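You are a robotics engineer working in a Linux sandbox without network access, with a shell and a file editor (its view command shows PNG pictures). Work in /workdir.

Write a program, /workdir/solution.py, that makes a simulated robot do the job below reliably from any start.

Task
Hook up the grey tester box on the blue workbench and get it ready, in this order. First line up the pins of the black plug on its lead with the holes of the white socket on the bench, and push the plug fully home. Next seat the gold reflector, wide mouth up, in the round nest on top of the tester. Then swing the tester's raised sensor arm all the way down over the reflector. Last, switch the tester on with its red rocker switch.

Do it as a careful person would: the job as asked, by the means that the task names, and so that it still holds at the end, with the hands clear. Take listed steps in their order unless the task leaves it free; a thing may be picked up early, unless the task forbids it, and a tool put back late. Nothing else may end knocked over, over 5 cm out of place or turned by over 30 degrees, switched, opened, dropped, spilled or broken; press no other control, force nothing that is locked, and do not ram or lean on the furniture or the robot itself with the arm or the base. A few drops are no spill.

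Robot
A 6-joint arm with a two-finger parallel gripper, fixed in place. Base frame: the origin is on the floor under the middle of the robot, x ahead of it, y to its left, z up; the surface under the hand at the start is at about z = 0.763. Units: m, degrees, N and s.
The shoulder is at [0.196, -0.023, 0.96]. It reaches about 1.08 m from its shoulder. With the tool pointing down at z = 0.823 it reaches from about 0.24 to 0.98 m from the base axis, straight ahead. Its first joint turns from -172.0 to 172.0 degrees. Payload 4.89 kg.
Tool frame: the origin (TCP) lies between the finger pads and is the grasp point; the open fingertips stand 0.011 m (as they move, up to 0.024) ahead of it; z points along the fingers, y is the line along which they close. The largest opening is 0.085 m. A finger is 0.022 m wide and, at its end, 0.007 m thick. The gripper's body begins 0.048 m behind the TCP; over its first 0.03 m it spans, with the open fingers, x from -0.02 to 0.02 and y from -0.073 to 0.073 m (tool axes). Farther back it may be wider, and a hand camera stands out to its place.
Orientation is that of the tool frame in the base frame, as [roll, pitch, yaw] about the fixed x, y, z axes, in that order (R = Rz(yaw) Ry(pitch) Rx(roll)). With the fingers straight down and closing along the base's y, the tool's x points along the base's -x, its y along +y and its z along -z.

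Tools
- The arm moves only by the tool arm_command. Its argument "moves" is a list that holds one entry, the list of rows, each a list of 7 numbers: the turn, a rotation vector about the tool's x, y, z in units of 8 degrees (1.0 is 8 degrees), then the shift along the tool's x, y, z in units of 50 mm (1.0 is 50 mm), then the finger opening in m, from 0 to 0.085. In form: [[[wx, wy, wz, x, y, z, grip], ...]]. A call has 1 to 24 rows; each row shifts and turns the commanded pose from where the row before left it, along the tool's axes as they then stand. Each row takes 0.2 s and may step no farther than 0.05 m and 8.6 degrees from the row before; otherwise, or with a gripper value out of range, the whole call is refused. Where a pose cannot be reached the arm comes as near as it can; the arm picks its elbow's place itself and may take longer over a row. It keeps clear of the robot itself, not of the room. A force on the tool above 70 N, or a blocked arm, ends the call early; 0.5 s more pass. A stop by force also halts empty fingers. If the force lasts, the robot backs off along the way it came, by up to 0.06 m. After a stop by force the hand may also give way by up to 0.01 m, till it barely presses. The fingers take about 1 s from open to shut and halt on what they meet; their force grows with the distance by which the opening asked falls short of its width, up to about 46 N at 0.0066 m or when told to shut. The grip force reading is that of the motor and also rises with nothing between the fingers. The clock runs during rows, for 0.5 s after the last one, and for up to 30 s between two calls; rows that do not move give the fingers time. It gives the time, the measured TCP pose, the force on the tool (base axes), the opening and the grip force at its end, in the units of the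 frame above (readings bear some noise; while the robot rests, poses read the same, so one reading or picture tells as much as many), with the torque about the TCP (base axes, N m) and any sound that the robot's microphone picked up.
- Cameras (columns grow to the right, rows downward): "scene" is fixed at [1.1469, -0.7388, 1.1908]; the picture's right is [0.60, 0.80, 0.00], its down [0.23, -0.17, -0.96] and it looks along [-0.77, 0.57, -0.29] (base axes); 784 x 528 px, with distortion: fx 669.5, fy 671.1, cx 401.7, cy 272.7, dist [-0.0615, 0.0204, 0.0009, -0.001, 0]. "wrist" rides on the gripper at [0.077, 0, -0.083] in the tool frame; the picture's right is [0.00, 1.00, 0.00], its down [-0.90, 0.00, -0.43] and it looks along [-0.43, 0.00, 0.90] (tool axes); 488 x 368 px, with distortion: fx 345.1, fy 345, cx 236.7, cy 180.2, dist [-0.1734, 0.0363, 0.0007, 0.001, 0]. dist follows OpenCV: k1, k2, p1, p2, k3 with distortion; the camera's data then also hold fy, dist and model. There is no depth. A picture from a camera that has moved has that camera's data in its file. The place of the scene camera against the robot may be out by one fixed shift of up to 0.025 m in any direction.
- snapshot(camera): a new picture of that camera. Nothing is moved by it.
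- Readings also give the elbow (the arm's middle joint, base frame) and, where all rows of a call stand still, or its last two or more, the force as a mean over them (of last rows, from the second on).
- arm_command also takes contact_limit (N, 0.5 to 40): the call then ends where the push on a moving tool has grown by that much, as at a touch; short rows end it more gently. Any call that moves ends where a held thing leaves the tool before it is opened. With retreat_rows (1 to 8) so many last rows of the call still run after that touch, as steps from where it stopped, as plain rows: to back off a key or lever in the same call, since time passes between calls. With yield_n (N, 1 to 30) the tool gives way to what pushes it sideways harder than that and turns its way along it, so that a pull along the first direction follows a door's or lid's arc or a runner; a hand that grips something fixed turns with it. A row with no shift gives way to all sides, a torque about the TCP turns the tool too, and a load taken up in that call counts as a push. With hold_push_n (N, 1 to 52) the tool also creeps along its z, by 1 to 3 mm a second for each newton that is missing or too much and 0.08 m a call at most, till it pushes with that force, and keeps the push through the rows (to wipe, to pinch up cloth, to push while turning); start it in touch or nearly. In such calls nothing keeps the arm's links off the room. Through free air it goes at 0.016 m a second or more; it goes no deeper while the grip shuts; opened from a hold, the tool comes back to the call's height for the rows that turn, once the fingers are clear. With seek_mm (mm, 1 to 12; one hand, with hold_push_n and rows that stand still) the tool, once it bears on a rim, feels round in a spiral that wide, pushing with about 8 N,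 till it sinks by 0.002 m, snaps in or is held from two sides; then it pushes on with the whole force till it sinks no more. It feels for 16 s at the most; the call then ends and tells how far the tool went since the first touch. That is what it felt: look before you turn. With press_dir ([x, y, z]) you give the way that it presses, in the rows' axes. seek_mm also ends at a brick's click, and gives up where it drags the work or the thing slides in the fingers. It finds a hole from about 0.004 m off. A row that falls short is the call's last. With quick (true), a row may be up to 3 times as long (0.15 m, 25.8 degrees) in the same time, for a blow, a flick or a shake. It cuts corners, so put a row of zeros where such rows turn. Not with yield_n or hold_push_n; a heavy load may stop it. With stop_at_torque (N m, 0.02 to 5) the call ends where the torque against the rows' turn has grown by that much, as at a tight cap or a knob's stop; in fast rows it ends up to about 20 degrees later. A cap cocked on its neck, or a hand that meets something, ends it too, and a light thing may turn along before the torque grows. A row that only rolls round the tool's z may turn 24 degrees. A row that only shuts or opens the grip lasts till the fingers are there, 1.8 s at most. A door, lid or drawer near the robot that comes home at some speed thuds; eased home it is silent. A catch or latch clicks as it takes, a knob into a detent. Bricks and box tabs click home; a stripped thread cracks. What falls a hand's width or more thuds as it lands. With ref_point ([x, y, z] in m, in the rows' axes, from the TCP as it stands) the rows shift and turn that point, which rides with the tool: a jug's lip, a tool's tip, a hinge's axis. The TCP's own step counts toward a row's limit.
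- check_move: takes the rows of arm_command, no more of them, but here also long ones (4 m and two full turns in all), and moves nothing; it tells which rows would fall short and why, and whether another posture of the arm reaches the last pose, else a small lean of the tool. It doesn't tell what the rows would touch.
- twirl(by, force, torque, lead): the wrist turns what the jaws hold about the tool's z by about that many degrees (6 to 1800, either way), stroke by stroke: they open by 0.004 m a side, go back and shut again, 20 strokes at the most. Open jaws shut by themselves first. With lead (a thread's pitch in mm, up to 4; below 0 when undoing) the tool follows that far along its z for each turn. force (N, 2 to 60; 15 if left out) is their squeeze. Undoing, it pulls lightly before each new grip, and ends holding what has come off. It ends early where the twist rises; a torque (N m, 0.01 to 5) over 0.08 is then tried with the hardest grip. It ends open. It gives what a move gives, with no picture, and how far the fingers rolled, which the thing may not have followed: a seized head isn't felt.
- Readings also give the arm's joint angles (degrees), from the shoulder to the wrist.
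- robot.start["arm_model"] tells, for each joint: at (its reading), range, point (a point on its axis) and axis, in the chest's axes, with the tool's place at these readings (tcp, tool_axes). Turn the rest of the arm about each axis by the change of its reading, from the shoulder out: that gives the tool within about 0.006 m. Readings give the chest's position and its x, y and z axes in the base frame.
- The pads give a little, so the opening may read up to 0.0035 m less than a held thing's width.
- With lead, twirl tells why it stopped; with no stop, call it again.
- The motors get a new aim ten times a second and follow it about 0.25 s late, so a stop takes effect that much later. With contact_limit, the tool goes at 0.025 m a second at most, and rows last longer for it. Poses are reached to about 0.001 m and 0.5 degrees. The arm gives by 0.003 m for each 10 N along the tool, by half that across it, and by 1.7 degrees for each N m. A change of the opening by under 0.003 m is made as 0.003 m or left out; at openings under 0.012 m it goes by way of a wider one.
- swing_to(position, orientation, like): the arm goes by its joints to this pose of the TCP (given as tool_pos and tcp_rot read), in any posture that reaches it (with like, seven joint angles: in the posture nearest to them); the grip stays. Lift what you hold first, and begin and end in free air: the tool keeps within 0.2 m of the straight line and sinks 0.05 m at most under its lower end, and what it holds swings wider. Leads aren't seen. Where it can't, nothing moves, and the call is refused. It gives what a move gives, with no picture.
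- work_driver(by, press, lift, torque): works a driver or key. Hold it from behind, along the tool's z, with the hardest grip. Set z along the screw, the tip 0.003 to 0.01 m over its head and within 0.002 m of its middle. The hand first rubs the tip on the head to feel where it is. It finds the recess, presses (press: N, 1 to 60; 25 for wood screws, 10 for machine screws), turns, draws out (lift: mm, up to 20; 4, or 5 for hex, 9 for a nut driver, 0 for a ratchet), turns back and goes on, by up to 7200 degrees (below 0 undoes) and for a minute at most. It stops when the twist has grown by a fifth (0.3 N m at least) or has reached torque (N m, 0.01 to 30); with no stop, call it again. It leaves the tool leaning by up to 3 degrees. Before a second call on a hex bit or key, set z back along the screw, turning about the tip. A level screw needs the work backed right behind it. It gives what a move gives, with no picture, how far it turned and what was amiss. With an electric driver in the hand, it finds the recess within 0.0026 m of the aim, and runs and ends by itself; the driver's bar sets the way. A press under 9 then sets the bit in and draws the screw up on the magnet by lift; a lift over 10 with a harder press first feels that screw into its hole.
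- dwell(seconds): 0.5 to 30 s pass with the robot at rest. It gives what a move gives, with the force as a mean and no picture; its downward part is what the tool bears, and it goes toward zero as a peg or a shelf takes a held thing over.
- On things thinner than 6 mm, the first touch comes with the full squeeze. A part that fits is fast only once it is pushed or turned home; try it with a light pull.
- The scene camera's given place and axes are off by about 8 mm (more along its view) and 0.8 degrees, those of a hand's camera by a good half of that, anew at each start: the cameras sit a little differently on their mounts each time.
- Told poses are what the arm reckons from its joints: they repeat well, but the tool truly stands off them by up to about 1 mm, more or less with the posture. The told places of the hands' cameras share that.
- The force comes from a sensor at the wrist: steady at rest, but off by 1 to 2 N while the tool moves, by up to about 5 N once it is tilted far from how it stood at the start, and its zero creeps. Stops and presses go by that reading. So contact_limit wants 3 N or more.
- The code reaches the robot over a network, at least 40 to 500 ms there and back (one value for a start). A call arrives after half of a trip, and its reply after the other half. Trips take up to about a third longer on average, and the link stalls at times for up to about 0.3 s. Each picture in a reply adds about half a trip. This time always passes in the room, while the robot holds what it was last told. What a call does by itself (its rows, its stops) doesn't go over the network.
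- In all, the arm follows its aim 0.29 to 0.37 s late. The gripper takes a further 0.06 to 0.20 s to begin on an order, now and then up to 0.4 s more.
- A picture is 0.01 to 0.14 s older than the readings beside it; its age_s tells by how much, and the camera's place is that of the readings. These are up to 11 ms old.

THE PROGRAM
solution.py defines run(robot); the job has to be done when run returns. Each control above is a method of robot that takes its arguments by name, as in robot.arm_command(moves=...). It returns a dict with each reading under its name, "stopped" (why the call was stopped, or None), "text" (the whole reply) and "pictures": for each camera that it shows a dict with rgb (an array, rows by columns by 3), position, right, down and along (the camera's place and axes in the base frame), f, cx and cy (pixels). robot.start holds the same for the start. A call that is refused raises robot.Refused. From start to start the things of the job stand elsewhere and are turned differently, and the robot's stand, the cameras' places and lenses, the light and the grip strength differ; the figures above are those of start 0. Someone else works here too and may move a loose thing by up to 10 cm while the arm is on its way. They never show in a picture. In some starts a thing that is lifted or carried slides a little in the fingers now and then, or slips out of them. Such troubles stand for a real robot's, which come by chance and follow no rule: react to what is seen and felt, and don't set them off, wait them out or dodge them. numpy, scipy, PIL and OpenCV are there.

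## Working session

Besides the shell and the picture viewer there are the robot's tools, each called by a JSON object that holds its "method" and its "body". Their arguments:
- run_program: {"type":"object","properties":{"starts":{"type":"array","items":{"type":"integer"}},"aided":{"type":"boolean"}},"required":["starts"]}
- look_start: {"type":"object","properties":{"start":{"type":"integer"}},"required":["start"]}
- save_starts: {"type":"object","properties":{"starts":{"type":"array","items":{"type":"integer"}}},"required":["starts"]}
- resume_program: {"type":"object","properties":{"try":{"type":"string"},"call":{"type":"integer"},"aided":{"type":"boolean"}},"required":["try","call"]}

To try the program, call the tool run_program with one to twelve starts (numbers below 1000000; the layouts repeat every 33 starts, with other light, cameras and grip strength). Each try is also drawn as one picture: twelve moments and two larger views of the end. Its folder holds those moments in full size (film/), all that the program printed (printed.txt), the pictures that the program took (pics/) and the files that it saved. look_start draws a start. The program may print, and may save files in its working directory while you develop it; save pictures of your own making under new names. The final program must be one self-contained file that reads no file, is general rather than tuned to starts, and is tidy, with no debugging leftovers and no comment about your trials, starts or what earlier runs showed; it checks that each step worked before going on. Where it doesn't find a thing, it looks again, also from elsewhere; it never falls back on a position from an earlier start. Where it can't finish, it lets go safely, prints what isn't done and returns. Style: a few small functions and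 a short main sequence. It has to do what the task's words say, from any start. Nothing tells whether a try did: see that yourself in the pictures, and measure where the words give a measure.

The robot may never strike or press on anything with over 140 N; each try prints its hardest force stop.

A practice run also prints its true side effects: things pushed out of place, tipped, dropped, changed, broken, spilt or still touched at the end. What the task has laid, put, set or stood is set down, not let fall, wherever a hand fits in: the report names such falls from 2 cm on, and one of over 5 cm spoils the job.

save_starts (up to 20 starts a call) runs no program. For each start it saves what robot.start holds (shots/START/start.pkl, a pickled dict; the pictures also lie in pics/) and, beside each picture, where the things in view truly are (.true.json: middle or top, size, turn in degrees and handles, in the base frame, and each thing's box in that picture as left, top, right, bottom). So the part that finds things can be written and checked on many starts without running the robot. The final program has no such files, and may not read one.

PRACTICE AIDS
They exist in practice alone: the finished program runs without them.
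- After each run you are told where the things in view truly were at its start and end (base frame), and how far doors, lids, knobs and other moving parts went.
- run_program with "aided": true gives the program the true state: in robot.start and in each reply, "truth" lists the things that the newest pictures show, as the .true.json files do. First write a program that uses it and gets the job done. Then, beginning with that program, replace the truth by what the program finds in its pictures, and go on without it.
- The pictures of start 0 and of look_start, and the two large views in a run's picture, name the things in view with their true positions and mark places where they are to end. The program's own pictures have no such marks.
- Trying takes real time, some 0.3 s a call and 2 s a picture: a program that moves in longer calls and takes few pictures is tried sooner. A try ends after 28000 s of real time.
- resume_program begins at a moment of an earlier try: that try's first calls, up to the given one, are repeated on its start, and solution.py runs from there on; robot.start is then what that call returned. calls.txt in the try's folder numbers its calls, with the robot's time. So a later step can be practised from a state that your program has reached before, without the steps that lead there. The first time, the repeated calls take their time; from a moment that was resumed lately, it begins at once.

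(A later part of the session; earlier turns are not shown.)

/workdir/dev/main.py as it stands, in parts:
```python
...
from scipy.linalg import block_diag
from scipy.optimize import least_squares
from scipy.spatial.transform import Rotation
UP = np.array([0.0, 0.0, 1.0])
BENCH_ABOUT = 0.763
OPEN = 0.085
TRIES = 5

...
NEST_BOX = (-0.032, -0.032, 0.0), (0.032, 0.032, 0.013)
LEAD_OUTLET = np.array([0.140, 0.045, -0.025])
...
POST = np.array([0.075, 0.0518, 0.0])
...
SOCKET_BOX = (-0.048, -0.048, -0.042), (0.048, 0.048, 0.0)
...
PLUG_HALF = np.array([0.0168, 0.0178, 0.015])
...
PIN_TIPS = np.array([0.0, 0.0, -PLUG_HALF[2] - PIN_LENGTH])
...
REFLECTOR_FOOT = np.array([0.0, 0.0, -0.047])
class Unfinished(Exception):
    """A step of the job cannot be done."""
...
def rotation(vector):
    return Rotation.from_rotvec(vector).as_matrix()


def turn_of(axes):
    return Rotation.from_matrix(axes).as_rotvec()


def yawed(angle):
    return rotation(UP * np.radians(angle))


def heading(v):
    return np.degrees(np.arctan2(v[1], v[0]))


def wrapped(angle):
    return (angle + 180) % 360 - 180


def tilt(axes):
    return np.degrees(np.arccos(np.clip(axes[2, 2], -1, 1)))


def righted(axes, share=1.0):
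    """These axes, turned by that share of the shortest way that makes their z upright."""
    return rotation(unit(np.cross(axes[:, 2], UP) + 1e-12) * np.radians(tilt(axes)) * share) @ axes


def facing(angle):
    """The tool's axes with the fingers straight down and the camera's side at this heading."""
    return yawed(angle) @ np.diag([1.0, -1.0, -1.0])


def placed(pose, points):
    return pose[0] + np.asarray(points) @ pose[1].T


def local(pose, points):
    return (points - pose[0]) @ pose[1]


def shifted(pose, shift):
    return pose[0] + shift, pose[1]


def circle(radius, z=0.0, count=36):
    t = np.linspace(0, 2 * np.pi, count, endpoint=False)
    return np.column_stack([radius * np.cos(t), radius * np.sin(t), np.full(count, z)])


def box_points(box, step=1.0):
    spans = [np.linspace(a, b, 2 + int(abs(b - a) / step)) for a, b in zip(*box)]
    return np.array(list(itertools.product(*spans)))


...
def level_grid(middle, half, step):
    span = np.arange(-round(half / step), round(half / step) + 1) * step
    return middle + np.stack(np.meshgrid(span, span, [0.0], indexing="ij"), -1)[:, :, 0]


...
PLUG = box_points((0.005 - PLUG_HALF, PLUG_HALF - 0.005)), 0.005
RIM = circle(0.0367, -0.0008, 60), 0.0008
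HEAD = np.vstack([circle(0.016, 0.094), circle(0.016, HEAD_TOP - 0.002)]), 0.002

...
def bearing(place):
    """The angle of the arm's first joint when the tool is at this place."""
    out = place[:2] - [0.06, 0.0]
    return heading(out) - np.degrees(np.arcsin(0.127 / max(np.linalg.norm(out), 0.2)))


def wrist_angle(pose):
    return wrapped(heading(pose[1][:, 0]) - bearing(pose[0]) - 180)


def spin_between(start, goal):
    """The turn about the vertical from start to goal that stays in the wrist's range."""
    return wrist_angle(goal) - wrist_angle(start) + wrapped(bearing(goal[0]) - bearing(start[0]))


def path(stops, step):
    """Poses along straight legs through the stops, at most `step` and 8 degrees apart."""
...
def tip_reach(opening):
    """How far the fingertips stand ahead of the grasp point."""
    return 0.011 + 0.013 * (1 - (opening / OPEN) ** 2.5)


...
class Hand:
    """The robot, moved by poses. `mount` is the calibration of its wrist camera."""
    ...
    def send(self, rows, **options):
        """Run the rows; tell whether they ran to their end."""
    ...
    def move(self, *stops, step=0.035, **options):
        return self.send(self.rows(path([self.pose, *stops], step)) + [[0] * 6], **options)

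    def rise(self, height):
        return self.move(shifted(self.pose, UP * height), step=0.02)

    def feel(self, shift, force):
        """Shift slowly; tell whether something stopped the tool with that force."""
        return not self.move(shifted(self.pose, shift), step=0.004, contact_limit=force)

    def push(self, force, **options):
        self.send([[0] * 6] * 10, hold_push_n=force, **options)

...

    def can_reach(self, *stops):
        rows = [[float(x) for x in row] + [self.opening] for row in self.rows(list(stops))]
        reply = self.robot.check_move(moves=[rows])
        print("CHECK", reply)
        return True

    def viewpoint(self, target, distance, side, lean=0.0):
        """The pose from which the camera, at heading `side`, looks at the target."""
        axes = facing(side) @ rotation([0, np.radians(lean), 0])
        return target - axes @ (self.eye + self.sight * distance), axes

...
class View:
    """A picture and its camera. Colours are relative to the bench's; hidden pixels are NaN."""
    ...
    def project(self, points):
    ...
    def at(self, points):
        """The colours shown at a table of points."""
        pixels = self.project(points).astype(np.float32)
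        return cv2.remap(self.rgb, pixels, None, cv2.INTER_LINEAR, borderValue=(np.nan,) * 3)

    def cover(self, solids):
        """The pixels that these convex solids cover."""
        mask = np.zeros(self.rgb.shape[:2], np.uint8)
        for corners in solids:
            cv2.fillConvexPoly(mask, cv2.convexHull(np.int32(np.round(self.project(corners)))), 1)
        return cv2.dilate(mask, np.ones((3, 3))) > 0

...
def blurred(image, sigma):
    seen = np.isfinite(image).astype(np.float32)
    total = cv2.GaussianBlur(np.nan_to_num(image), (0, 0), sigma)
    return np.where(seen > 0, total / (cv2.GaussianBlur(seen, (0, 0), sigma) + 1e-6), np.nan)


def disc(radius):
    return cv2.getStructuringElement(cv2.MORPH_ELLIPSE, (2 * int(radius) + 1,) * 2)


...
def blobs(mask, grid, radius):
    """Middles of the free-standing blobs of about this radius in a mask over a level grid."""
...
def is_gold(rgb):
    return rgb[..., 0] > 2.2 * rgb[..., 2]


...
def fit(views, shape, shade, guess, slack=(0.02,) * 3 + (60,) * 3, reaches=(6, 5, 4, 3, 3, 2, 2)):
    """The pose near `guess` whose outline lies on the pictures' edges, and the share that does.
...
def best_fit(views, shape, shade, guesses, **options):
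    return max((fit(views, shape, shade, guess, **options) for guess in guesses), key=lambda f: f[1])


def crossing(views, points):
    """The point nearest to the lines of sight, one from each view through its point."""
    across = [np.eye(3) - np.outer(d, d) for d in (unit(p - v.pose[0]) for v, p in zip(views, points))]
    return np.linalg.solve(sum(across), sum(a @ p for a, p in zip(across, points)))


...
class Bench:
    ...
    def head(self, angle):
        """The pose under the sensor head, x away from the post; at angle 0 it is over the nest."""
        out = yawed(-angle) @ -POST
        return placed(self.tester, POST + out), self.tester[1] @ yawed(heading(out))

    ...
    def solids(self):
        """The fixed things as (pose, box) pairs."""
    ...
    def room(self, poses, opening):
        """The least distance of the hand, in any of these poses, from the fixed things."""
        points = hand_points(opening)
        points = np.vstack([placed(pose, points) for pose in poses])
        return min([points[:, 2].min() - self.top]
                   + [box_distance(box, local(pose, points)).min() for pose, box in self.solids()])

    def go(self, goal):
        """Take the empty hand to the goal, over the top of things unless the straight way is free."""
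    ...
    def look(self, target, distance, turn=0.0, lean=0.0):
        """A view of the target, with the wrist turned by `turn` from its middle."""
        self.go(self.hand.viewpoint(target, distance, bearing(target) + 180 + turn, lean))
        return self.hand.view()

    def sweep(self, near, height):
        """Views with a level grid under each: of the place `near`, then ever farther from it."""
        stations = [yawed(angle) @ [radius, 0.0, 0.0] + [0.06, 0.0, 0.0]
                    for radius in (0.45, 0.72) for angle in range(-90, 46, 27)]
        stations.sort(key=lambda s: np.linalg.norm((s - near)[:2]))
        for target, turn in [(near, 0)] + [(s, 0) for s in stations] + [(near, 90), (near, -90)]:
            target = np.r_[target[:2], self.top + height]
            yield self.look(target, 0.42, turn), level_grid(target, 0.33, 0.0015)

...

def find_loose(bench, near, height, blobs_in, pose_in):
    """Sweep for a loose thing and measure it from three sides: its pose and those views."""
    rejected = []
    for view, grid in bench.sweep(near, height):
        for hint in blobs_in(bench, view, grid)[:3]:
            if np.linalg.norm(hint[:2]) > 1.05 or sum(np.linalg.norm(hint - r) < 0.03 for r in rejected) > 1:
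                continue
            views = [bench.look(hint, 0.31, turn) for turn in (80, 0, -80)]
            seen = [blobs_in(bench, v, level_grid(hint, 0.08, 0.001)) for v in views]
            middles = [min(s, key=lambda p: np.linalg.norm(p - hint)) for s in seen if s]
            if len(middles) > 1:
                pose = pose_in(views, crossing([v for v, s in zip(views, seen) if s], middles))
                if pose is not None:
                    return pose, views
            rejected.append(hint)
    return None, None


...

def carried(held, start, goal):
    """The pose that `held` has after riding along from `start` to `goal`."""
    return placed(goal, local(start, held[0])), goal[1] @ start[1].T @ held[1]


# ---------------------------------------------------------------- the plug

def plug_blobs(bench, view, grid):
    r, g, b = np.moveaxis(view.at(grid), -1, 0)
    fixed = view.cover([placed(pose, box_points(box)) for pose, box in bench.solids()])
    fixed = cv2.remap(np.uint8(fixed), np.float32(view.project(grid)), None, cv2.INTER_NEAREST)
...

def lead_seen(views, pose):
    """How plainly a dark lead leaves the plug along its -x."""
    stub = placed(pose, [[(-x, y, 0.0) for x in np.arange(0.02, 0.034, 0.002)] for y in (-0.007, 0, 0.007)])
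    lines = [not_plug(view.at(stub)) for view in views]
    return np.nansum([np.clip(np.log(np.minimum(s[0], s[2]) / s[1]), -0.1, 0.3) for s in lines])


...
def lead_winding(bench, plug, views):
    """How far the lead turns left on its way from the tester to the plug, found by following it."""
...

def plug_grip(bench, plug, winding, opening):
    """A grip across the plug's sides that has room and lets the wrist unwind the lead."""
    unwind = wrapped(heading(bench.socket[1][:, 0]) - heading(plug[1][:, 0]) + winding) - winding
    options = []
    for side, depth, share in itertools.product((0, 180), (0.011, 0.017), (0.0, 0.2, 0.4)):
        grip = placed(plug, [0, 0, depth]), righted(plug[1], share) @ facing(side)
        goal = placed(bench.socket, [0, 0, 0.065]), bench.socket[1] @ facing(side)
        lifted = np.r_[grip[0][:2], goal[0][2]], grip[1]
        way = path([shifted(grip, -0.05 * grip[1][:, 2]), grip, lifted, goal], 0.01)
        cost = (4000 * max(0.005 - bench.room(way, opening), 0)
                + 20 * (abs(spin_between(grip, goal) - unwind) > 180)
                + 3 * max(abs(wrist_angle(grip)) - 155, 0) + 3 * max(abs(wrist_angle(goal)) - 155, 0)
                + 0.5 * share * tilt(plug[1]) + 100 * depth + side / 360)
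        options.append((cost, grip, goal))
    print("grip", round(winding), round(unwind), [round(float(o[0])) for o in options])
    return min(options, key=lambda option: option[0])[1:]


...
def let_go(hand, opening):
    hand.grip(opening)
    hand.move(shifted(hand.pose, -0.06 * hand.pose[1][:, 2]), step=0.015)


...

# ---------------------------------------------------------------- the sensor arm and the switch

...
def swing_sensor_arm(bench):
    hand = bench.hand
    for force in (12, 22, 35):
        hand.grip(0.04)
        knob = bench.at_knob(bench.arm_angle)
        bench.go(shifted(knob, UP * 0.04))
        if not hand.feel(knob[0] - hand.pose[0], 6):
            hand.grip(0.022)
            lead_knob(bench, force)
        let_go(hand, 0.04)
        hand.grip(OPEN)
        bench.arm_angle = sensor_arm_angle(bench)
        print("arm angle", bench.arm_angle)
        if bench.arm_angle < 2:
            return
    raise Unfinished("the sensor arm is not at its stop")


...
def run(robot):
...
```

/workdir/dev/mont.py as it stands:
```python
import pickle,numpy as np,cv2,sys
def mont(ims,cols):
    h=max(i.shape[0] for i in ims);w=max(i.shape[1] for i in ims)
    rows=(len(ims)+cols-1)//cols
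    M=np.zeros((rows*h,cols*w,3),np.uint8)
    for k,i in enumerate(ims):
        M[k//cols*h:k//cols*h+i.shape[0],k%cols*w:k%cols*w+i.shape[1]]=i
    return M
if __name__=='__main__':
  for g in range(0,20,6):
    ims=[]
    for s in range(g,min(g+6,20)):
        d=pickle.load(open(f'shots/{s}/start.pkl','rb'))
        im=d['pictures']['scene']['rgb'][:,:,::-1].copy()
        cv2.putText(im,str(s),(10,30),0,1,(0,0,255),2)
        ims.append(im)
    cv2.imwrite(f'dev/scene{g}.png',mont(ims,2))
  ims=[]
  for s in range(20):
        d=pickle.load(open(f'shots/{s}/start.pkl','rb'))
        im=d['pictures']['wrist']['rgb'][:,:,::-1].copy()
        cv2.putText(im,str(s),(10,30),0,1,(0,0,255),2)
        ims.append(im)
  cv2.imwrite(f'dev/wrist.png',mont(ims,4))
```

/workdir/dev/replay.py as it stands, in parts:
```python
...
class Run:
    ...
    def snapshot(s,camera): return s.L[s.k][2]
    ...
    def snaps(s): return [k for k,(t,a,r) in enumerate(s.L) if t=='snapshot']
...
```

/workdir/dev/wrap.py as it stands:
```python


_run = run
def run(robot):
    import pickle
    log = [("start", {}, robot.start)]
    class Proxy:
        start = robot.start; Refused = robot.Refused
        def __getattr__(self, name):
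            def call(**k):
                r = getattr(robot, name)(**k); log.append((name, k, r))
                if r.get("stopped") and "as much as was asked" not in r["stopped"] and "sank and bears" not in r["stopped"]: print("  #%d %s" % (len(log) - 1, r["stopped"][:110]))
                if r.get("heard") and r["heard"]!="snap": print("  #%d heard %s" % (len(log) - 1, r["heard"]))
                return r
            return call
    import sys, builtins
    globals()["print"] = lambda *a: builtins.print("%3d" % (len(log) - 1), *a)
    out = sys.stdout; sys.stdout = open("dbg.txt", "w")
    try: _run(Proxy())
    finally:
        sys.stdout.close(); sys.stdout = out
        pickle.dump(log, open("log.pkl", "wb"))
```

View /workdir/dev/m0.png

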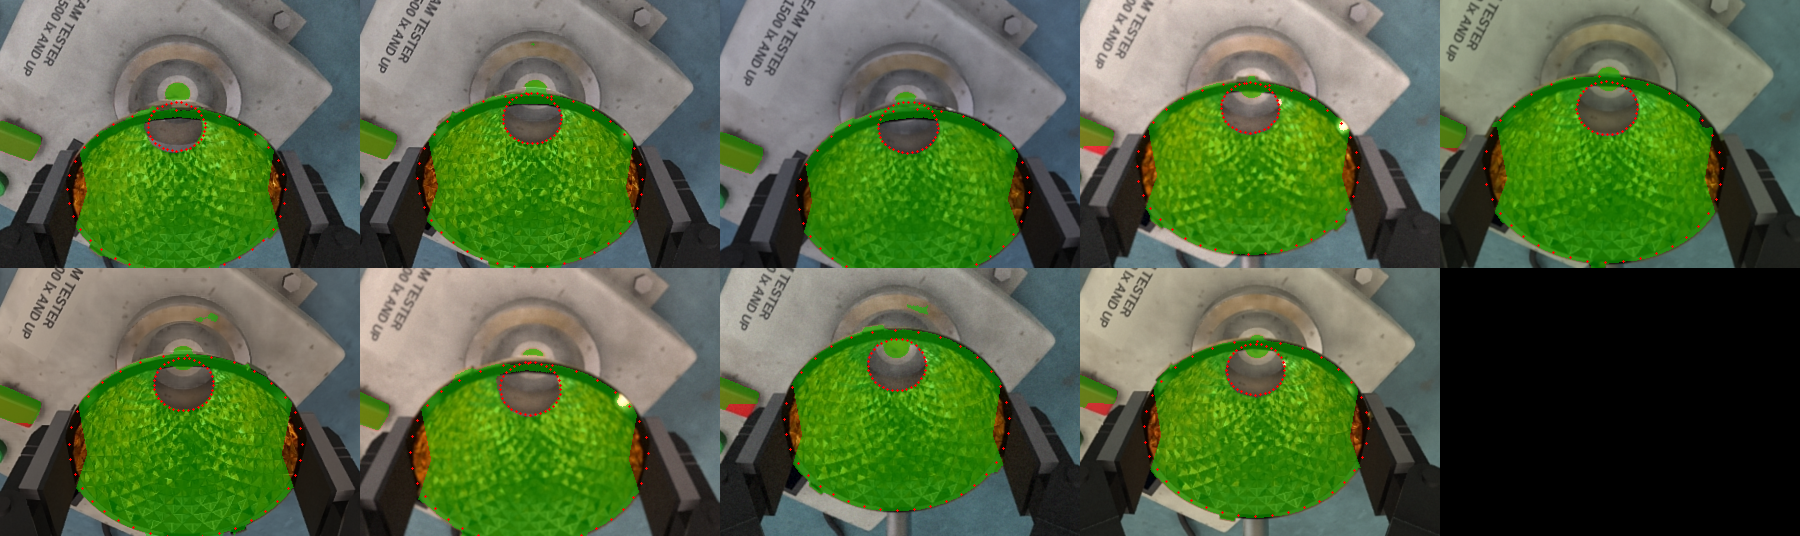

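```bash
cd /workdir; cp dev/main.py dev/main_v1.py; python - <<'EOF'
s=open('dev/main.py').read()
def rep(a,b):
    global s
    assert s.count(a)==1,(s.count(a),a)
    s=s.replace(a,b)
rep('from scipy.optimize import least_squares','from scipy.optimize import least_squares, minimize')
rep('''def facing(angle):
    """The tool's axes with the fingers straight down and the camera's side at this heading."""
    return yawed(angle) @ np.diag([1.0, -1.0, -1.0])
''','''def facing(angle, lean=0.0):
    """The tool's axes with the fingers down, leant about their closing line, camera at this heading."""
    return yawed(angle) @ np.diag([1.0, -1.0, -1.0]) @ rotation([0, np.radians(lean), 0])
''')
rep('axes = facing(side) @ rotation([0, np.radians(lean), 0])','axes = facing(side, lean)')
rep('''def circle(radius''','''def carried(held, start, goal):
    """The pose that `held` has after riding along from `start` to `goal`."""
    return placed(goal, local(start, held[0])), goal[1] @ start[1].T @ held[1]


def backed(pose, distance):
    return shifted(pose, -distance * pose[1][:, 2])


def circle(radius''')
rep('''        self.send([[0] * 6] * 10, hold_push_n=force, **options)''','''        """Press straight down with this force."""
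        self.send([[0] * 6] * 10, hold_push_n=force, press_dir=(-UP @ self.pose[1]).tolist(), **options)''')
rep('''    def can_reach(self, *stops):
        rows = [[float(x) for x in row] + [self.opening] for row in self.rows(list(stops))]
        reply = self.robot.check_move(moves=[rows])
        print("CHECK", reply)
        return True
''','''    def let_go(self, opening):
        self.grip(opening)
        self.move(backed(self.pose, 0.06), step=0.015)
''')
rep('''def spin_between(''','''def strain(pose):
    """A cost for poses past the wrist's range or the arm's reach."""
    stretch = np.linalg.norm(backed(pose, 0.242)[0] - SHOULDER)
    return 3 * max(abs(wrist_angle(pose)) - 155, 0) + 4000 * max(stretch - 0.91, 0)


def spin_between(''')
rep('out = place[:2] - [0.06, 0.0]','out = (place - SHOULDER)[:2]')
rep('yawed(angle) @ [radius, 0.0, 0.0] + [0.06, 0.0, 0.0]','yawed(angle) @ [radius, 0.0, 0.0] + SHOULDER')
rep('BENCH_ABOUT = 0.763\n','SHOULDER = np.array([0.06, 0.0, 0.96])\nBENCH_ABOUT = 0.763\n')
rep('TRIES = 5','TRIES = 6')
a=s.index('def find_loose'); b=s.index('# ---------------------------------------------------------------- the sensor arm and')
s=s[:a]+'''# ---------------------------------------------------------------- loose things

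def find_loose(bench, near, height, blobs_in, pose_in):
    """Sweep for a loose thing and measure it from three sides: its pose and those views."""
    rejected = []
    bench.hand.grip(OPEN)
    for view, grid in bench.sweep(near, height):
        for hint in sorted(blobs_in(bench, view, grid)[:3], key=lambda p: np.linalg.norm(p - near)):
            if np.linalg.norm(hint[:2]) > 1.05 or sum(np.linalg.norm(hint - r) < 0.03 for r in rejected) > 1:
                continue
            views = [bench.look(hint, 0.31, turn) for turn in (80, 0, -80)]
            seen = [blobs_in(bench, v, level_grid(hint, 0.08, 0.001)) for v in views]
            middles = [min(s, key=lambda p: np.linalg.norm(p - hint)) for s in seen if s]
            if len(middles) > 1:
                pose = pose_in(views, crossing([v for v, s in zip(views, seen) if s], middles))
                if pose is not None and -0.005 < pose[0][2] - bench.top < 0.12:
                    return pose, views
            rejected.append(hint)
    return None, None


def pick(bench, shape, shade, pose, grip, opening, squeeze):
    """Take hold of the thing if it is still there; tell whether the fingers have shut on it."""
    hand = bench.hand
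    hand.grip(opening)
    bench.go(backed(grip, 0.055))
    seen, score = fit([hand.view()], shape, shade, pose, slack=(0.002,) * 3 + (2,) * 3, reaches=(6, 4, 3, 3))
    print("recheck", np.round((seen[0] - pose[0]) * 1000, 1), round(score, 2))
    if score < 0.4 or np.linalg.norm(seen[0] - pose[0]) > 0.005:
        return False
    hand.move(grip, step=0.005, contact_limit=6)
    if np.linalg.norm(hand.pose[0] - grip[0]) > 0.004:
        hand.let_go(opening)
        return False
    hand.grip(squeeze)
    print("width", hand.width)
    return True


def set_down(bench):
    """Lower whatever is in the fingers until it rests on something."""
    hand = bench.hand
    if hand.width > hand.opening + 0.003:
        hand.feel(UP * min(bench.top + 0.025 - hand.pose[0][2], 0), 4)


def slid(hand, held, x, z, turn):
    """The held thing's pose after a slide along the pads and a turn between them."""
    place = placed(hand.pose, local(hand.pose, held[0]) * [1, 0, 1] + [x, 0, z])
    return place, rotation(hand.pose[1][:, 1] * np.radians(turn)) @ held[1]


# ---------------------------------------------------------------- the plug

def plug_blobs(bench, view, grid):
    r, g, b = np.moveaxis(view.at(grid), -1, 0)
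    tester = view.cover([placed(pose, box_points(box)) for pose, box in bench.solids() if box != SOCKET_BOX])
    tester = cv2.remap(np.uint8(tester), np.float32(view.project(grid)), None, cv2.INTER_NEAREST)
    dark = (g < 0.45) | ((g < 0.95) & (blurred(r / (g + b), 1.0) > 0.565))
    return blobs(dark & (r < 0.8 * (g + b)) & (tester == 0), grid, 0.021)


'''+s[s.index('def lead_seen'):s.index('def plug_grip')]+'''def plug_grip(bench, plug, winding):
    """A grip across the plug's sides that has room and lets the wrist unwind the lead."""
    unwind = wrapped(heading(bench.socket[1][:, 0]) - heading(plug[1][:, 0]) + winding) - winding
    options = []
    for side, lean, depth, share in itertools.product((0, 180), (0, -15, 15), (0.009, 0.016), (0, 0.2, 0.4)):
        grip = placed(plug, [0, 0, depth]), righted(plug[1], share) @ facing(side, lean)
        goal = placed(bench.socket, [0, 0, 0.058 + depth]), bench.socket[1] @ facing(side, lean)
        stops = [(np.r_[grip[0][:2], max(goal[0][2], grip[0][2] + 0.02)], grip[1]), goal]
        cost = (4000 * max(0.005 - bench.room(path([backed(grip, 0.05), grip, *stops], 0.01), 0.05), 0)
                + 20 * (abs(spin_between(grip, goal) - unwind) > 180) + strain(grip) + strain(goal)
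                + 0.5 * share * tilt(plug[1]) + 0.4 * abs(lean) + 100 * depth + side / 360)
        options.append((cost, grip, stops, (side, lean, depth, share)))
    print("grip", round(winding), round(unwind), round(min(o[0] for o in options), 1), min(options, key=lambda option: option[0])[3])
    return min(options, key=lambda option: option[0])[1:3]


def holds_plug(hand):
    return 0.031 < hand.width < 0.039


def plug_in_hand(hand, expected):
    guesses = [slid(hand, expected, *x) for x in itertools.product(
        (0, -0.007, 0.007), (0, 0.007, 0.014), (0, -15, 15, -30, 30))]
    return best_fit([hand.view()], PLUG, not_plug, guesses, slack=(0.01, 0.001, 0.01, 0.5, 15, 1),
                    reaches=(14, 10, 8, 6, 4, 3, 3, 3))


def insert_plug(bench, plug):
    """Line the held plug's pins up with the holes, feel them in and push."""
    hand, socket = bench.hand, bench.socket
    for _ in range(3):
        plug, score = plug_in_hand(hand, plug)
        print("in hand", np.round(local(hand.pose, plug[0]) * 1000, 1), np.round(np.degrees(turn_of(socket[1].T @ plug[1])), 1), round(score, 2))
        start = hand.pose
        if score < 0.6 or not hand.move(carried(start, plug, shifted(socket, UP * 0.008 - PIN_TIPS)), step=0.006):
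            return
        hand.feel(-UP * 0.018, 5)
        if not holds_plug(hand):
            return
        print("touch", np.round(local(socket, placed(carried(plug, start, hand.pose), PIN_TIPS)) * 1000, 1))
        hand.push(48, seek_mm=5)
        print("pushed", np.round(local(socket, placed(carried(plug, start, hand.pose), PIN_TIPS)) * 1000, 1), hand.reading.get("heard"))
        if local(socket, placed(carried(plug, start, hand.pose), PIN_TIPS))[2] < -0.004 or not holds_plug(hand):
            return
        hand.rise(0.02)
        plug = carried(plug, start, hand.pose)


def bring_plug(bench, plug, views):
    hand = bench.hand
    grip, stops = plug_grip(bench, plug, lead_winding(bench, plug, views))
    if not pick(bench, PLUG, not_plug, plug, grip, 0.05, 0.0):
        return False
    squared = rotation(np.cross(plug[1][:, 1], grip[1][:, 1]) * np.sign(plug[1][:, 1] @ grip[1][:, 1]))
    start, plug = hand.pose, (plug[0], squared @ plug[1])
    arrived = holds_plug(hand) and hand.move(*stops, step=0.02) and holds_plug(hand)
    if arrived:
        insert_plug(bench, carried(plug, start, hand.pose))
    if "sank" not in (hand.reading["stopped"] or ""):
        set_down(bench)
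    hand.let_go(0.055)
    return arrived


def plug_gap(bench):
    """The gap under a plug that is seen standing with its pins in the holes, else None."""
    home = shifted(bench.socket, UP * PLUG_HALF[2])
    bench.hand.grip(OPEN)
    views = [bench.look(home[0], 0.2, turn, -15) for turn in (-60, 30)]
    guesses = [shifted(home, UP * z) for z in np.arange(0, 0.018, 0.004)]
    plug, score = best_fit(views, PLUG, not_plug, guesses, slack=(0.003, 0.003, 0.01, 5, 5, 3))
    tips, gap = local(bench.socket, placed(plug, PIN_TIPS)), plug[0][2] - home[0][2]
    askew = np.degrees(np.linalg.norm(turn_of(home[1].T @ plug[1])))
    print("gap", np.round(tips * 1000 + [0, 0, 19], 1), round(score, 2), round(askew, 1))
    return gap if score > 0.55 and np.linalg.norm(tips[:2]) < 0.003 and tips[2] < -0.003 and askew < 10 else None


def press_plug_home(bench):
    """Press on the plug's back until no gap is seen; tell whether it is home."""
    hand = bench.hand
    for _ in range(3):
        gap = plug_gap(bench)
        if gap is None or gap < 0.001:
            return gap is not None
        hand.grip(0.0)
        over = gap + 2 * PLUG_HALF[2] + tip_reach(0.0) + 0.01
        bench.go((bench.socket[0] + UP * over, bench.socket[1] @ facing(0)))
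        hand.feel(-UP * 0.02, 5)
        hand.push(52)
        hand.rise(0.08)
    return False


def plug_in(bench):
    near = (placed(bench.tester, LEAD_OUTLET) + bench.socket[0]) / 2
    for _ in range(TRIES):
        plug, views = find_loose(bench, near, 0.033, plug_blobs, plug_pose)
        if plug is None:
            raise Unfinished("the plug was not found")
        arrived = bring_plug(bench, plug, views)
        near = bench.hand.pose[0]
        if arrived and press_plug_home(bench):
            return
    raise Unfinished("the plug did not go home")


# ---------------------------------------------------------------- the reflector

def gold_blobs(bench, view, grid):
    return blobs(is_gold(view.at(grid)), grid, 0.036)


def reflector_pose(views, middle):
    leans = [np.zeros(3), *circle(1.15, count=12)]
    guesses = [(middle + rotation(lean) @ UP * 0.013 * np.linalg.norm(lean) - UP * z, rotation(lean))
               for lean in leans for z in (0.0, 0.013)]
    pose, score = best_fit(views, RIM, not_gold, guesses, reaches=(10, 8, 6, 4, 3, 3, 3))
    print("reflector", np.round(pose[0], 4), round(tilt(pose[1]), 1), round(score, 2))
    return pose if score > 0.55 else None


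def reflector_in_hand(hand, expected):
    """The pose whose mouth, less the hole in its foot, covers the gold in the picture best."""
    view = hand.view()
    gold = cv2.morphologyEx(np.float32(is_gold(view.rgb)), cv2.MORPH_CLOSE, disc(4))
    gold = np.where(np.isfinite(view.rgb[..., 0]), 2 * gold - 1, 0)

    def shown(x):
        mouth, hole = (view.cover([placed(slid(hand, expected, *x), ring)]) for ring in (RIM[0], FOOT_HOLE))
        return gold[mouth & ~hole]

    x = max(itertools.product(np.arange(-0.008, 0.009, 0.004), np.arange(-0.004, 0.02, 0.004), range(-50, 51, 10)),
            key=lambda x: shown(x).sum())
    simplex = x + np.vstack([np.zeros(3), np.diag([0.003, 0.003, 6])])
    x = minimize(lambda x: -shown(x).sum(), x, method="Nelder-Mead", options=dict(initial_simplex=simplex)).x
    return slid(hand, expected, *x), shown(x).mean()


def over_nest(bench, tool, reflector):
    """The pose in which the tool has most room while its reflector hangs upright over the nest."""
    foot = bench.tester[0] + UP * (NEST_BOX[1][2] + 0.015)
    poses = [carried(tool, reflector, (foot - REFLECTOR_FOOT, yawed(turn) @ righted(reflector[1])))
             for turn in range(0, 360, 15)]
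    away = bench.head(0)[1][:, 0]
    return min(poses, key=lambda pose: strain(pose) - away @ pose[1][:, 0]
               + 1000 * max(0.02 - bench.room([pose, shifted(pose, -UP * 0.028)], OPEN), 0))


def reflector_grip(bench, reflector):
    """A grip across the rim that has room, with the tool as upright as may be before and after."""
    axes = reflector[1] @ yawed(heading(UP @ reflector[1]))
    if tilt(axes) < 8:
        axes = bench.head(0)[1]
    options = []
    for turn, lean in itertools.product(range(0, 360, 30), (0, -20, 20, -35, 35)):
        tool = axes @ facing(turn, lean)
        grip = reflector[0] + tool[:, 2] * 0.006, tool
        steep = np.degrees(np.arccos(-tool[2, 2]))
        cost = (4000 * max(0.008 - bench.room(path([backed(grip, 0.06), grip], 0.02), OPEN), 0) + strain(grip)
                + (lean ** 2 + steep ** 2) / 200 + abs(wrapped(turn)) / 360)
        options.append((cost, grip, (turn, lean)))
    print("grip", round(min(o[0] for o in options), 1), min(options, key=lambda option: option[0])[2])
    return min(options, key=lambda option: option[0])[1]


def way_to(bench, goal):
    """Stops that lift the hand and take it to the goal round the sensor arm."""
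    start = bench.hand.pose
    lifted = np.r_[start[0][:2], max(goal[0][2], start[0][2] + 0.025)], start[1]
    ways = [[lifted, (goal[0] + via, goal[1]), goal]
            for via in [0.5 * (lifted[0] - goal[0]), *circle(0.15, count=12), *circle(0.3, count=12)]]
    return min(ways, key=lambda way: np.linalg.norm(np.diff([pose[0] for pose in way], axis=0), axis=1).sum()
               + 50 * max(0.025 - bench.room(path(way, 0.03), OPEN), 0))


def holds_reflector(hand):
    return 0.0685 < hand.width < 0.079


def lower_reflector(bench, reflector):
    """Bring the held reflector's foot over the nest and down into it."""
    hand = bench.hand
    for _ in range(3):
        reflector, score = reflector_in_hand(hand, reflector)
        print("in hand", np.round(local(hand.pose, reflector[0]) * 1000, 1), round(tilt(reflector[1]), 1), round(score, 2))
        start = hand.pose
        hand.move(over_nest(bench, start, reflector), step=0.006)
        if holds_reflector(hand):
            hand.feel(-UP * 0.036, 4)
        print("set", np.round(local(bench.tester, placed(carried(reflector, start, hand.pose), REFLECTOR_FOOT)) * 1000, 1))
        foot = local(bench.tester, placed(carried(reflector, start, hand.pose), REFLECTOR_FOOT))
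        if foot[2] < 0.005 or not holds_reflector(hand):
            return
        hand.rise(0.028 - foot[2])
        reflector = carried(reflector, start, hand.pose)
    set_down(bench)


def bring_reflector(bench, reflector):
    hand = bench.hand
    if not pick(bench, RIM, not_gold, reflector, reflector_grip(bench, reflector), OPEN, 0.066):
        return
    start = hand.pose
    if holds_reflector(hand) and hand.move(*way_to(bench, over_nest(bench, start, reflector)), step=0.02):
        lower_reflector(bench, carried(reflector, start, hand.pose))
    else:
        set_down(bench)
    hand.let_go(OPEN)


def seat_reflector(bench):
    scene = View(bench.hand.robot.snapshot(camera="scene")["pictures"]["scene"], np.zeros(6))
    middle = np.r_[placed(bench.tester, POST)[:2], bench.top + 0.03]
    near = min(gold_blobs(bench, scene, level_grid(middle, 0.6, 0.003)), default=middle,
               key=lambda p: np.linalg.norm(p - placed(bench.tester, [0.0, 0.25, 0.0])))
    for tries_left in range(TRIES, -1, -1):
        reflector, _ = find_loose(bench, near, -REFLECTOR_FOOT[2], gold_blobs, reflector_pose)
        if reflector is None:
            raise Unfinished("the gold reflector was not found")
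        off = local(bench.tester, reflector[0]) + REFLECTOR_FOOT
        print("off", np.round(off * 1000, 1))
        if np.linalg.norm(off[:2]) < 0.005 and abs(off[2]) < 0.004 and tilt(reflector[1]) < 7:
            return
        if tries_left:
            bring_reflector(bench, reflector)
            near = bench.hand.pose[0]
    raise Unfinished("the reflector is not seated")


'''+s[b:]
rep('let_go(hand, 0.04)','hand.let_go(0.04)')
rep('HEAD = np.vstack','FOOT_HOLE = circle(0.0125, REFLECTOR_FOOT[2])\nHEAD = np.vstack')
open('dev/main.py','w').write(s)
EOF
python -m pyflakes dev/main.py 2>&1 | head; cat dev/main.py dev/wrap.py > solution.py
cat > dev/brief.sh <<'EOF'
#!/bin/bash
# brief.sh run
for d in $(ls -d /workdir/runs/$(printf %03d $1)_start* | sort -t t -k3 -n); do echo "== ${d##*/}"; grep -E "${2:-#|in hand|Not|plug|reflector|gap|off|arm angle}" $d/dbg.txt | cut -c1-110 | tr -s ' ' | head -${3:-40}; done
EOF
chmod +x dev/brief.sh
```

```text
python3.13: No module named pyflakes
```

{"method": "run_program", "body": {"starts": [8,17,18,19]}}

```text
start 8: the program crashed; ended at 41 s after 23 calls; force stops 0; side effects: none; picture: runs/010_start8/film.png
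truly, at the start (base frame, m): tester plug middle [0.945, -0.129, 0.79], turned -25.0 degrees; socket middle [0.848, -0.092, 0.797], turned 45.0 degrees; gold reflector middle [0.387, -0.117, 0.79], turned -164.0 degrees; tester nest top [0.575, -0.448, 0.811], turned 45.0 degrees; sensor arm middle [0.538, -0.314, 0.919], turned to 120.0 degrees (shut 0.0, open 120.0); power switch middle [0.67, -0.437, 0.817], turned to -12.0 degrees (shut -12.0, open 12.0)
truly, at the end (base frame, m): tester plug middle [0.945, -0.129, 0.79], turned -25.0 degrees; socket middle [0.848, -0.092, 0.797], turned 45.0 degrees; gold reflector middle [0.387, -0.117, 0.79], turned -164.0 degrees; tester nest top [0.575, -0.448, 0.811], turned 45.0 degrees; sensor arm middle [0.538, -0.314, 0.919], turned to 120.0 degrees (shut 0.0, open 120.0); power switch middle [0.67, -0.437, 0.817], turned to -12.0 degrees (shut -12.0, open 12.0); tester lead middle [0.786, -0.214, 0.784]; test button middle [0.7, -0.408, 0.816], slid to -0.0 (shut 0.0, open 0.003); count button middle [0.885, -0.396, 0.806], slid to -0.0 (shut 0.0, open 0.003); reset button middle [0.911, -0.37, 0.806], slid to -0.0 (shut 0.0, open 0.003)
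truly, parts that move: sensor arm turns from 0 (shut) to 120 (open) degrees: 120 at the start, 120 to 120 on the way, 120 at the end; power switch turns from -12 (shut) to 12 (open) degrees: -12 at the start, -12 to -12 on the way, -12 at the end; test button slides from 0 (shut) to 3 (open) mm: -0 at the start, -0 to -0 on the way, -0 at the end; count button slides from 0 (shut) to 3 (open) mm: -0 at the start, -0 to -0 on the way, -0 at the end; reset button slides from 0 (shut) to 3 (open) mm: -0 at the start, -0 to -0 on the way, -0 at the end; bench scale tare button slides from 0 (shut) to 2 (open) mm: -0 at the start, -0 to -0 on the way, -0 at the end
Traceback (most recent call last):
  File "solution.py", line 1050, in run
    try: _run(Proxy())
         ~~~~^^^^^^^^^
  File "solution.py", line 1026, in run
    plug_in(bench)
    ~~~~~~~^^^^^^^
  File "solution.py", line 822, in plug_in
    plug, views = find_loose(bench, near, 0.033, plug_blobs, plug_pose)
                  ~~~~~~~~~~^^^^^^^^^^^^^^^^^^^^^^^^^^^^^^^^^^^^^^^^^^^
  File "solution.py", line 636, in find_loose
    for hint in sorted(blobs_in(bench, view, grid)[:3], key=lambda p: np.linalg.norm(p - near)):
                       ~~~~~~~~^^^^^^^^^^^^^^^^^^^
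  File "solution.py", line 685, in plug_blobs
    tester = view.cover([placed(pose, box_points(box)) for pose, box in bench.solids() if box != SOCKET_BOX])
                                                                                          ^^^^^^^^^^^^^^^^^
ValueError: The truth value of an array with more than one element is ambiguous. Use a.any() or a.all()

start 17: the program crashed; ended at 54 s after 29 calls; force stops 0; side effects: none; picture: runs/010_start17/film.png
truly, at the start (base frame, m): tester plug middle [0.747, -0.173, 0.776], turned 68.0 degrees; socket middle [0.866, -0.066, 0.782], turned 49.0 degrees; gold reflector middle [0.535, -0.18, 0.775], turned 42.0 degrees; tester nest top [0.619, -0.441, 0.796], turned 49.0 degrees; sensor arm middle [0.573, -0.309, 0.904], turned to 120.0 degrees (shut 0.0, open 120.0); power switch middle [0.713, -0.424, 0.802], turned to -12.0 degrees (shut -12.0, open 12.0); frosted lens middle [0.452, -0.499, 0.757], turned 49.0 degrees; black lens tray middle [0.483, -0.529, 0.76], turned 46.0 degrees; reflector middle [0.371, -0.605, 0.779], turned -139.0 degrees; frosted lens middle [0.516, -0.56, 0.757], turned 49.0 degrees; reflector middle [0.435, -0.666, 0.779], turned -176.0 degrees; reflector middle [0.313, -0.676, 0.779], turned -115.0 degrees; grey work tray middle [0.35, -0.704, 0.766], turned 51.0 degrees; reflector middle [0.384, -0.729, 0.779], turned 78.0 degrees; test button middle [0.741, -0.392, 0.801], slid to -0.0 (shut 0.0, open 0.003); tester lead middle [0.667, -0.228, 0.763]
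truly, at the end (base frame, m): tester plug middle [0.747, -0.173, 0.776], turned 68.0 degrees; socket middle [0.866, -0.066, 0.782], turned 49.0 degrees; gold reflector middle [0.535, -0.18, 0.775], turned 42.0 degrees; tester nest top [0.619, -0.441, 0.796], turned 49.0 degrees; sensor arm middle [0.573, -0.309, 0.904], turned to 120.0 degrees (shut 0.0, open 120.0); power switch middle [0.713, -0.424, 0.802], turned to -12.0 degrees (shut -12.0, open 12.0); tester lead middle [0.667, -0.228, 0.763]; test button middle [0.741, -0.392, 0.801], slid to -0.0 (shut 0.0, open 0.003); count button middle [0.925, -0.367, 0.791], slid to -0.0 (shut 0.0, open 0.003); reset button middle [0.949, -0.34, 0.791], slid to -0.0 (shut 0.0, open 0.003)
truly, parts that move: sensor arm turns from 0 (shut) to 120 (open) degrees: 120 at the start, 120 to 120 on the way, 120 at the end; power switch turns from -12 (shut) to 12 (open) degrees: -12 at the start, -12 to -12 on the way, -12 at the end; test button slides from 0 (shut) to 3 (open) mm: -0 at the start, -0 to -0 on the way, -0 at the end; count button slides from 0 (shut) to 3 (open) mm: -0 at the start, -0 to -0 on the way, -0 at the end; reset button slides from 0 (shut) to 3 (open) mm: -0 at the start, -0 to -0 on the way, -0 at the end; bench scale tare button slides from 0 (shut) to 2 (open) mm: -0 at the start, -0 to -0 on the way, -0 at the end
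Traceback (most recent call last):
  File "solution.py", line 1050, in run
    try: _run(Proxy())
         ~~~~^^^^^^^^^
  File "solution.py", line 1026, in run
    plug_in(bench)
    ~~~~~~~^^^^^^^
  File "solution.py", line 822, in plug_in
    plug, views = find_loose(bench, near, 0.033, plug_blobs, plug_pose)
                  ~~~~~~~~~~^^^^^^^^^^^^^^^^^^^^^^^^^^^^^^^^^^^^^^^^^^^
  File "solution.py", line 636, in find_loose
    for hint in sorted(blobs_in(bench, view, grid)[:3], key=lambda p: np.linalg.norm(p - near)):
                       ~~~~~~~~^^^^^^^^^^^^^^^^^^^
  File "solution.py", line 685, in plug_blobs
    tester = view.cover([placed(pose, box_points(box)) for pose, box in bench.solids() if box != SOCKET_BOX])
                                                                                          ^^^^^^^^^^^^^^^^^
ValueError: The truth value of an array with more than one element is ambiguous. Use a.any() or a.all()

start 18: the program crashed; ended at 56 s after 27 calls; force stops 0; side effects: none; picture: runs/010_start18/film.png
truly, at the start (base frame, m): tester plug middle [0.548, -0.269, 0.792], turned 167.0 degrees; socket middle [0.794, -0.173, 0.799], turned 41.0 degrees; gold reflector middle [0.222, -0.31, 0.791], turned -164.0 degrees; tester nest top [0.497, -0.51, 0.813], turned 41.0 degrees; sensor arm middle [0.47, -0.373, 0.921], turned to 120.0 degrees (shut 0.0, open 120.0); power switch middle [0.593, -0.505, 0.818], turned to -12.0 degrees (shut -12.0, open 12.0); tester lead middle [0.546, -0.323, 0.779]; test button middle [0.625, -0.478, 0.817], slid to -0.0 (shut 0.0, open 0.003)
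truly, at the end (base frame, m): tester plug middle [0.548, -0.269, 0.792], turned 167.0 degrees; socket middle [0.794, -0.173, 0.799], turned 41.0 degrees; gold reflector middle [0.222, -0.31, 0.791], turned -164.0 degrees; tester nest top [0.497, -0.51, 0.813], turned 41.0 degrees; sensor arm middle [0.47, -0.373, 0.921], turned to 120.0 degrees (shut 0.0, open 120.0); power switch middle [0.593, -0.505, 0.818], turned to -12.0 degrees (shut -12.0, open 12.0); tester lead middle [0.546, -0.323, 0.779]; test button middle [0.625, -0.478, 0.817], slid to -0.0 (shut 0.0, open 0.003); count button middle [0.811, -0.479, 0.807], slid to -0.0 (shut 0.0, open 0.003); reset button middle [0.838, -0.455, 0.807], slid to -0.0 (shut 0.0, open 0.003)
truly, parts that move: sensor arm turns from 0 (shut) to 120 (open) degrees: 120 at the start, 120 to 120 on the way, 120 at the end; power switch turns from -12 (shut) to 12 (open) degrees: -12 at the start, -12 to -12 on the way, -12 at the end; test button slides from 0 (shut) to 3 (open) mm: -0 at the start, -0 to -0 on the way, -0 at the end; count button slides from 0 (shut) to 3 (open) mm: -0 at the start, -0 to -0 on the way, -0 at the end; reset button slides from 0 (shut) to 3 (open) mm: -0 at the start, -0 to -0 on the way, -0 at the end; bench scale tare button slides from 0 (shut) to 2 (open) mm: -0 at the start, -0 to -0 on the way, -0 at the end
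Traceback (most recent call last):
  File "solution.py", line 1050, in run
    try: _run(Proxy())
         ~~~~^^^^^^^^^
  File "solution.py", line 1026, in run
    plug_in(bench)
    ~~~~~~~^^^^^^^
  File "solution.py", line 822, in plug_in
    plug, views = find_loose(bench, near, 0.033, plug_blobs, plug_pose)
                  ~~~~~~~~~~^^^^^^^^^^^^^^^^^^^^^^^^^^^^^^^^^^^^^^^^^^^
  File "solution.py", line 636, in find_loose
    for hint in sorted(blobs_in(bench, view, grid)[:3], key=lambda p: np.linalg.norm(p - near)):
                       ~~~~~~~~^^^^^^^^^^^^^^^^^^^
  File "solution.py", line 685, in plug_blobs
    tester = view.cover([placed(pose, box_points(box)) for pose, box in bench.solids() if box != SOCKET_BOX])
                                                                                          ^^^^^^^^^^^^^^^^^
ValueError: The truth value of an array with more than one element is ambiguous. Use a.any() or a.all()

start 19: the program crashed; ended at 41 s after 23 calls; force stops 0; side effects: none; picture: runs/010_start19/film.png
truly, at the start (base frame, m): tester plug middle [0.674, -0.172, 0.792], turned -45.0 degrees; socket middle [0.838, -0.132, 0.798], turned 43.0 degrees; gold reflector middle [0.306, -0.36, 0.791], turned 140.0 degrees; tester nest top [0.55, -0.477, 0.812], turned 43.0 degrees; sensor arm middle [0.519, -0.341, 0.92], turned to 120.0 degrees (shut 0.0, open 120.0); power switch middle [0.646, -0.47, 0.818], turned to -12.0 degrees (shut -12.0, open 12.0)
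truly, at the end (base frame, m): tester plug middle [0.674, -0.172, 0.792], turned -45.0 degrees; socket middle [0.838, -0.132, 0.798], turned 43.0 degrees; gold reflector middle [0.306, -0.36, 0.791], turned 140.0 degrees; tester nest top [0.55, -0.477, 0.812], turned 43.0 degrees; sensor arm middle [0.519, -0.341, 0.92], turned to 120.0 degrees (shut 0.0, open 120.0); power switch middle [0.646, -0.47, 0.818], turned to -12.0 degrees (shut -12.0, open 12.0); tester lead middle [0.603, -0.23, 0.781]; test button middle [0.677, -0.442, 0.817], slid to -0.0 (shut 0.0, open 0.003); count button middle [0.863, -0.437, 0.807], slid to -0.0 (shut 0.0, open 0.003); reset button middle [0.889, -0.413, 0.807], slid to -0.0 (shut 0.0, open 0.003)
truly, parts that move: sensor arm turns from 0 (shut) to 120 (open) degrees: 120 at the start, 120 to 120 on the way, 120 at the end; power switch turns from -12 (shut) to 12 (open) degrees: -12 at the start, -12 to -12 on the way, -12 at the end; test button slides from 0 (shut) to 3 (open) mm: -0 at the start, -0 to -0 on the way, -0 at the end; count button slides from 0 (shut) to 3 (open) mm: -0 at the start, -0 to -0 on the way, -0 at the end; reset button slides from 0 (shut) to 3 (open) mm: -0 at the start, -0 to -0 on the way, -0 at the end; bench scale tare button slides from 0 (shut) to 2 (open) mm: -0 at the start, -0 to -0 on the way, -0 at the end
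Traceback (most recent call last):
  File "solution.py", line 1050, in run
    try: _run(Proxy())
         ~~~~^^^^^^^^^
  File "solution.py", line 1026, in run
    plug_in(bench)
    ~~~~~~~^^^^^^^
  File "solution.py", line 822, in plug_in
    plug, views = find_loose(bench, near, 0.033, plug_blobs, plug_pose)
                  ~~~~~~~~~~^^^^^^^^^^^^^^^^^^^^^^^^^^^^^^^^^^^^^^^^^^^
  File "solution.py", line 636, in find_loose
    for hint in sorted(blobs_in(bench, view, grid)[:3], key=lambda p: np.linalg.norm(p - near)):
                       ~~~~~~~~^^^^^^^^^^^^^^^^^^^
  File "solution.py", line 685, in plug_blobs
    tester = view.cover([placed(pose, box_points(box)) for pose, box in bench.solids() if box != SOCKET_BOX])
                                                                                          ^^^^^^^^^^^^^^^^^
ValueError: The truth value of an array with more than one element is ambiguous. Use a.any() or a.all()
```

```bash
cd /workdir; sed -i 's/if box != SOCKET_BOX/if box is not SOCKET_BOX/' dev/main.py; cat > dev/smoke.py <<'EOF'
"""runs main.run against a crude mock that serves the nearest logged picture"""
from replay import *
import main,time
R=Run(int(sys.argv[1]),int(sys.argv[2]))
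class Mock:
    start=R.start
    class Refused(Exception): pass
    def __init__(s):
        s.h=Hand(R); s.p,s.a=s.h.pose; s.w=0.085; s.k=0; s.n=0
        s.shots=[]
        for k in R.snaps():
            r=[r for t,a,r in R.L[:k] if 'tool_pos' in r][-1]
            s.shots.append((k,np.array(r['tool_pos']),Rotation.from_euler('xyz',r['tcp_rot'],degrees=True).as_matrix(),r['grip_width']))
    def arm_command(s,moves,**o):
        rows=moves[0]; assert 1<=len(rows)<=24; s.n+=1; stopped=None
        import json; json.dumps([moves,o])
        for r in rows:
            assert np.linalg.norm(r[3:6])<=1.0001 and np.linalg.norm(r[:3])*8<=8.6 and 0<=r[6]<=0.085,r
            s.p=s.p+s.a@np.array(r[3:6])*0.05; s.a=s.a@rotation(np.radians(np.array(r[:3])*8))
        g=rows[-1][6]; s.w={0.066:0.074,0.0:0.036 if s.w<0.051 else 0}.get(g,g)
        if 'hold_push_n' in o: s.p=s.p-UP*0.01; stopped='it sank'
        return dict(tool_pos=s.p.tolist(),tcp_rot=Rotation.from_matrix(s.a).as_euler('xyz',degrees=True).tolist(),grip_width=s.w,stopped=stopped,wrist_force=[0,0,0])
    def snapshot(s,camera):
        c=[x for x in s.shots if camera in R.L[x[0]][2]['pictures']]
        k=min(c,key=lambda x:np.linalg.norm(x[1]-s.p)+0.1*np.linalg.norm(x[2]-s.a)+abs(x[3]-s.w)+(0.05 if x[0]<=s.k else 0.0005*(x[0]-s.k)))[0]; s.k=k
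        if s.n>400: raise SystemExit('too long')
        return R.L[k][2]
t=time.time(); main.run(Mock()); print('cpu',round(time.time()-t,1))
EOF
cd dev; python smoke.py 9 12 2>&1 | cut -c1-140 | head -50
```

```text
found [ 0.5 -0.6  0.8] [ 0.8 -0.2  0.8] 120.5 [-2.6 -1.3  2.6  3.3  1.7  4.4] 43.26 42.94
plug [ 0.6 -0.3  0.8] 95.7 0.3 0.94 6.66
grip 52 -53 0.9 (0, 0, 0.009, 0)
recheck [-0.1  0.3 -0.1] 0.95
width 0.036
in hand [ 1.3  0.3 13.4] [ 0.1 -1.3  0.7] 0.93
touch [  0.   0. -10.]
pushed [  0.   0. -20.] None
gap [-0.  -0.2 -0.6] 0.9 0.7
reflector [ 0.3 -0.3  0.8] 0.8 0.94
off [ 17.4 363.  -46.4]
grip 0.0 (0, 0)
recheck [-0.3 -0.3  1.8] 0.71
width 0.074
in hand [-0.9  0.  -5.4] 0.6 0.91
set [-0.  0. -8.]
reflector [ 0.8 -0.5  0.8] 86.2 0.44
reflector [ 0.8 -0.5  0.8] 93.7 0.44
reflector [ 0.3 -0.3  0.8] 0.8 0.94
off [ 17.4 363.  -46.4]
grip 0.0 (0, 0)
recheck [-0.3 -0.3  1.6] 0.7
width 0.074
in hand [-1.4 -0.  -4.4] 0.3 0.92
set [-0.  0. -8.]
reflector [ 0.8 -0.5  0.8] 86.3 0.44
reflector [ 0.8 -0.5  0.8] 93.7 0.44
reflector [ 0.3 -0.3  0.8] 0.8 0.94
off [ 17.4 363.  -46.4]
grip 0.0 (0, 0)
recheck [-0.3 -0.3  1.6] 0.7
width 0.074
in hand [-1.4 -0.  -4.4] 0.3 0.92
set [-0.  0. -8.]
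reflector [ 0.8 -0.5  0.8] 86.3 0.44
reflector [ 0.8 -0.5  0.8] 93.7 0.44
reflector [ 0.3 -0.3  0.8] 0.8 0.94
off [ 17.4 363.  -46.4]
grip 0.0 (0, 0)
recheck [-0.3 -0.3  1.6] 0.7
width 0.074
in hand [-1.4 -0.  -4.4] 0.3 0.92
set [-0.  0. -8.]
reflector [ 0.8 -0.5  0.8] 86.3 0.44
reflector [ 0.8 -0.5  0.8] 93.7 0.44
reflector [ 0.3 -0.3  0.8] 0.8 0.94
off [ 17.4 363.  -46.4]
grip 0.0 (0, 0)
recheck [-0.3 -0.3  1.6] 0.7
width 0.074
```

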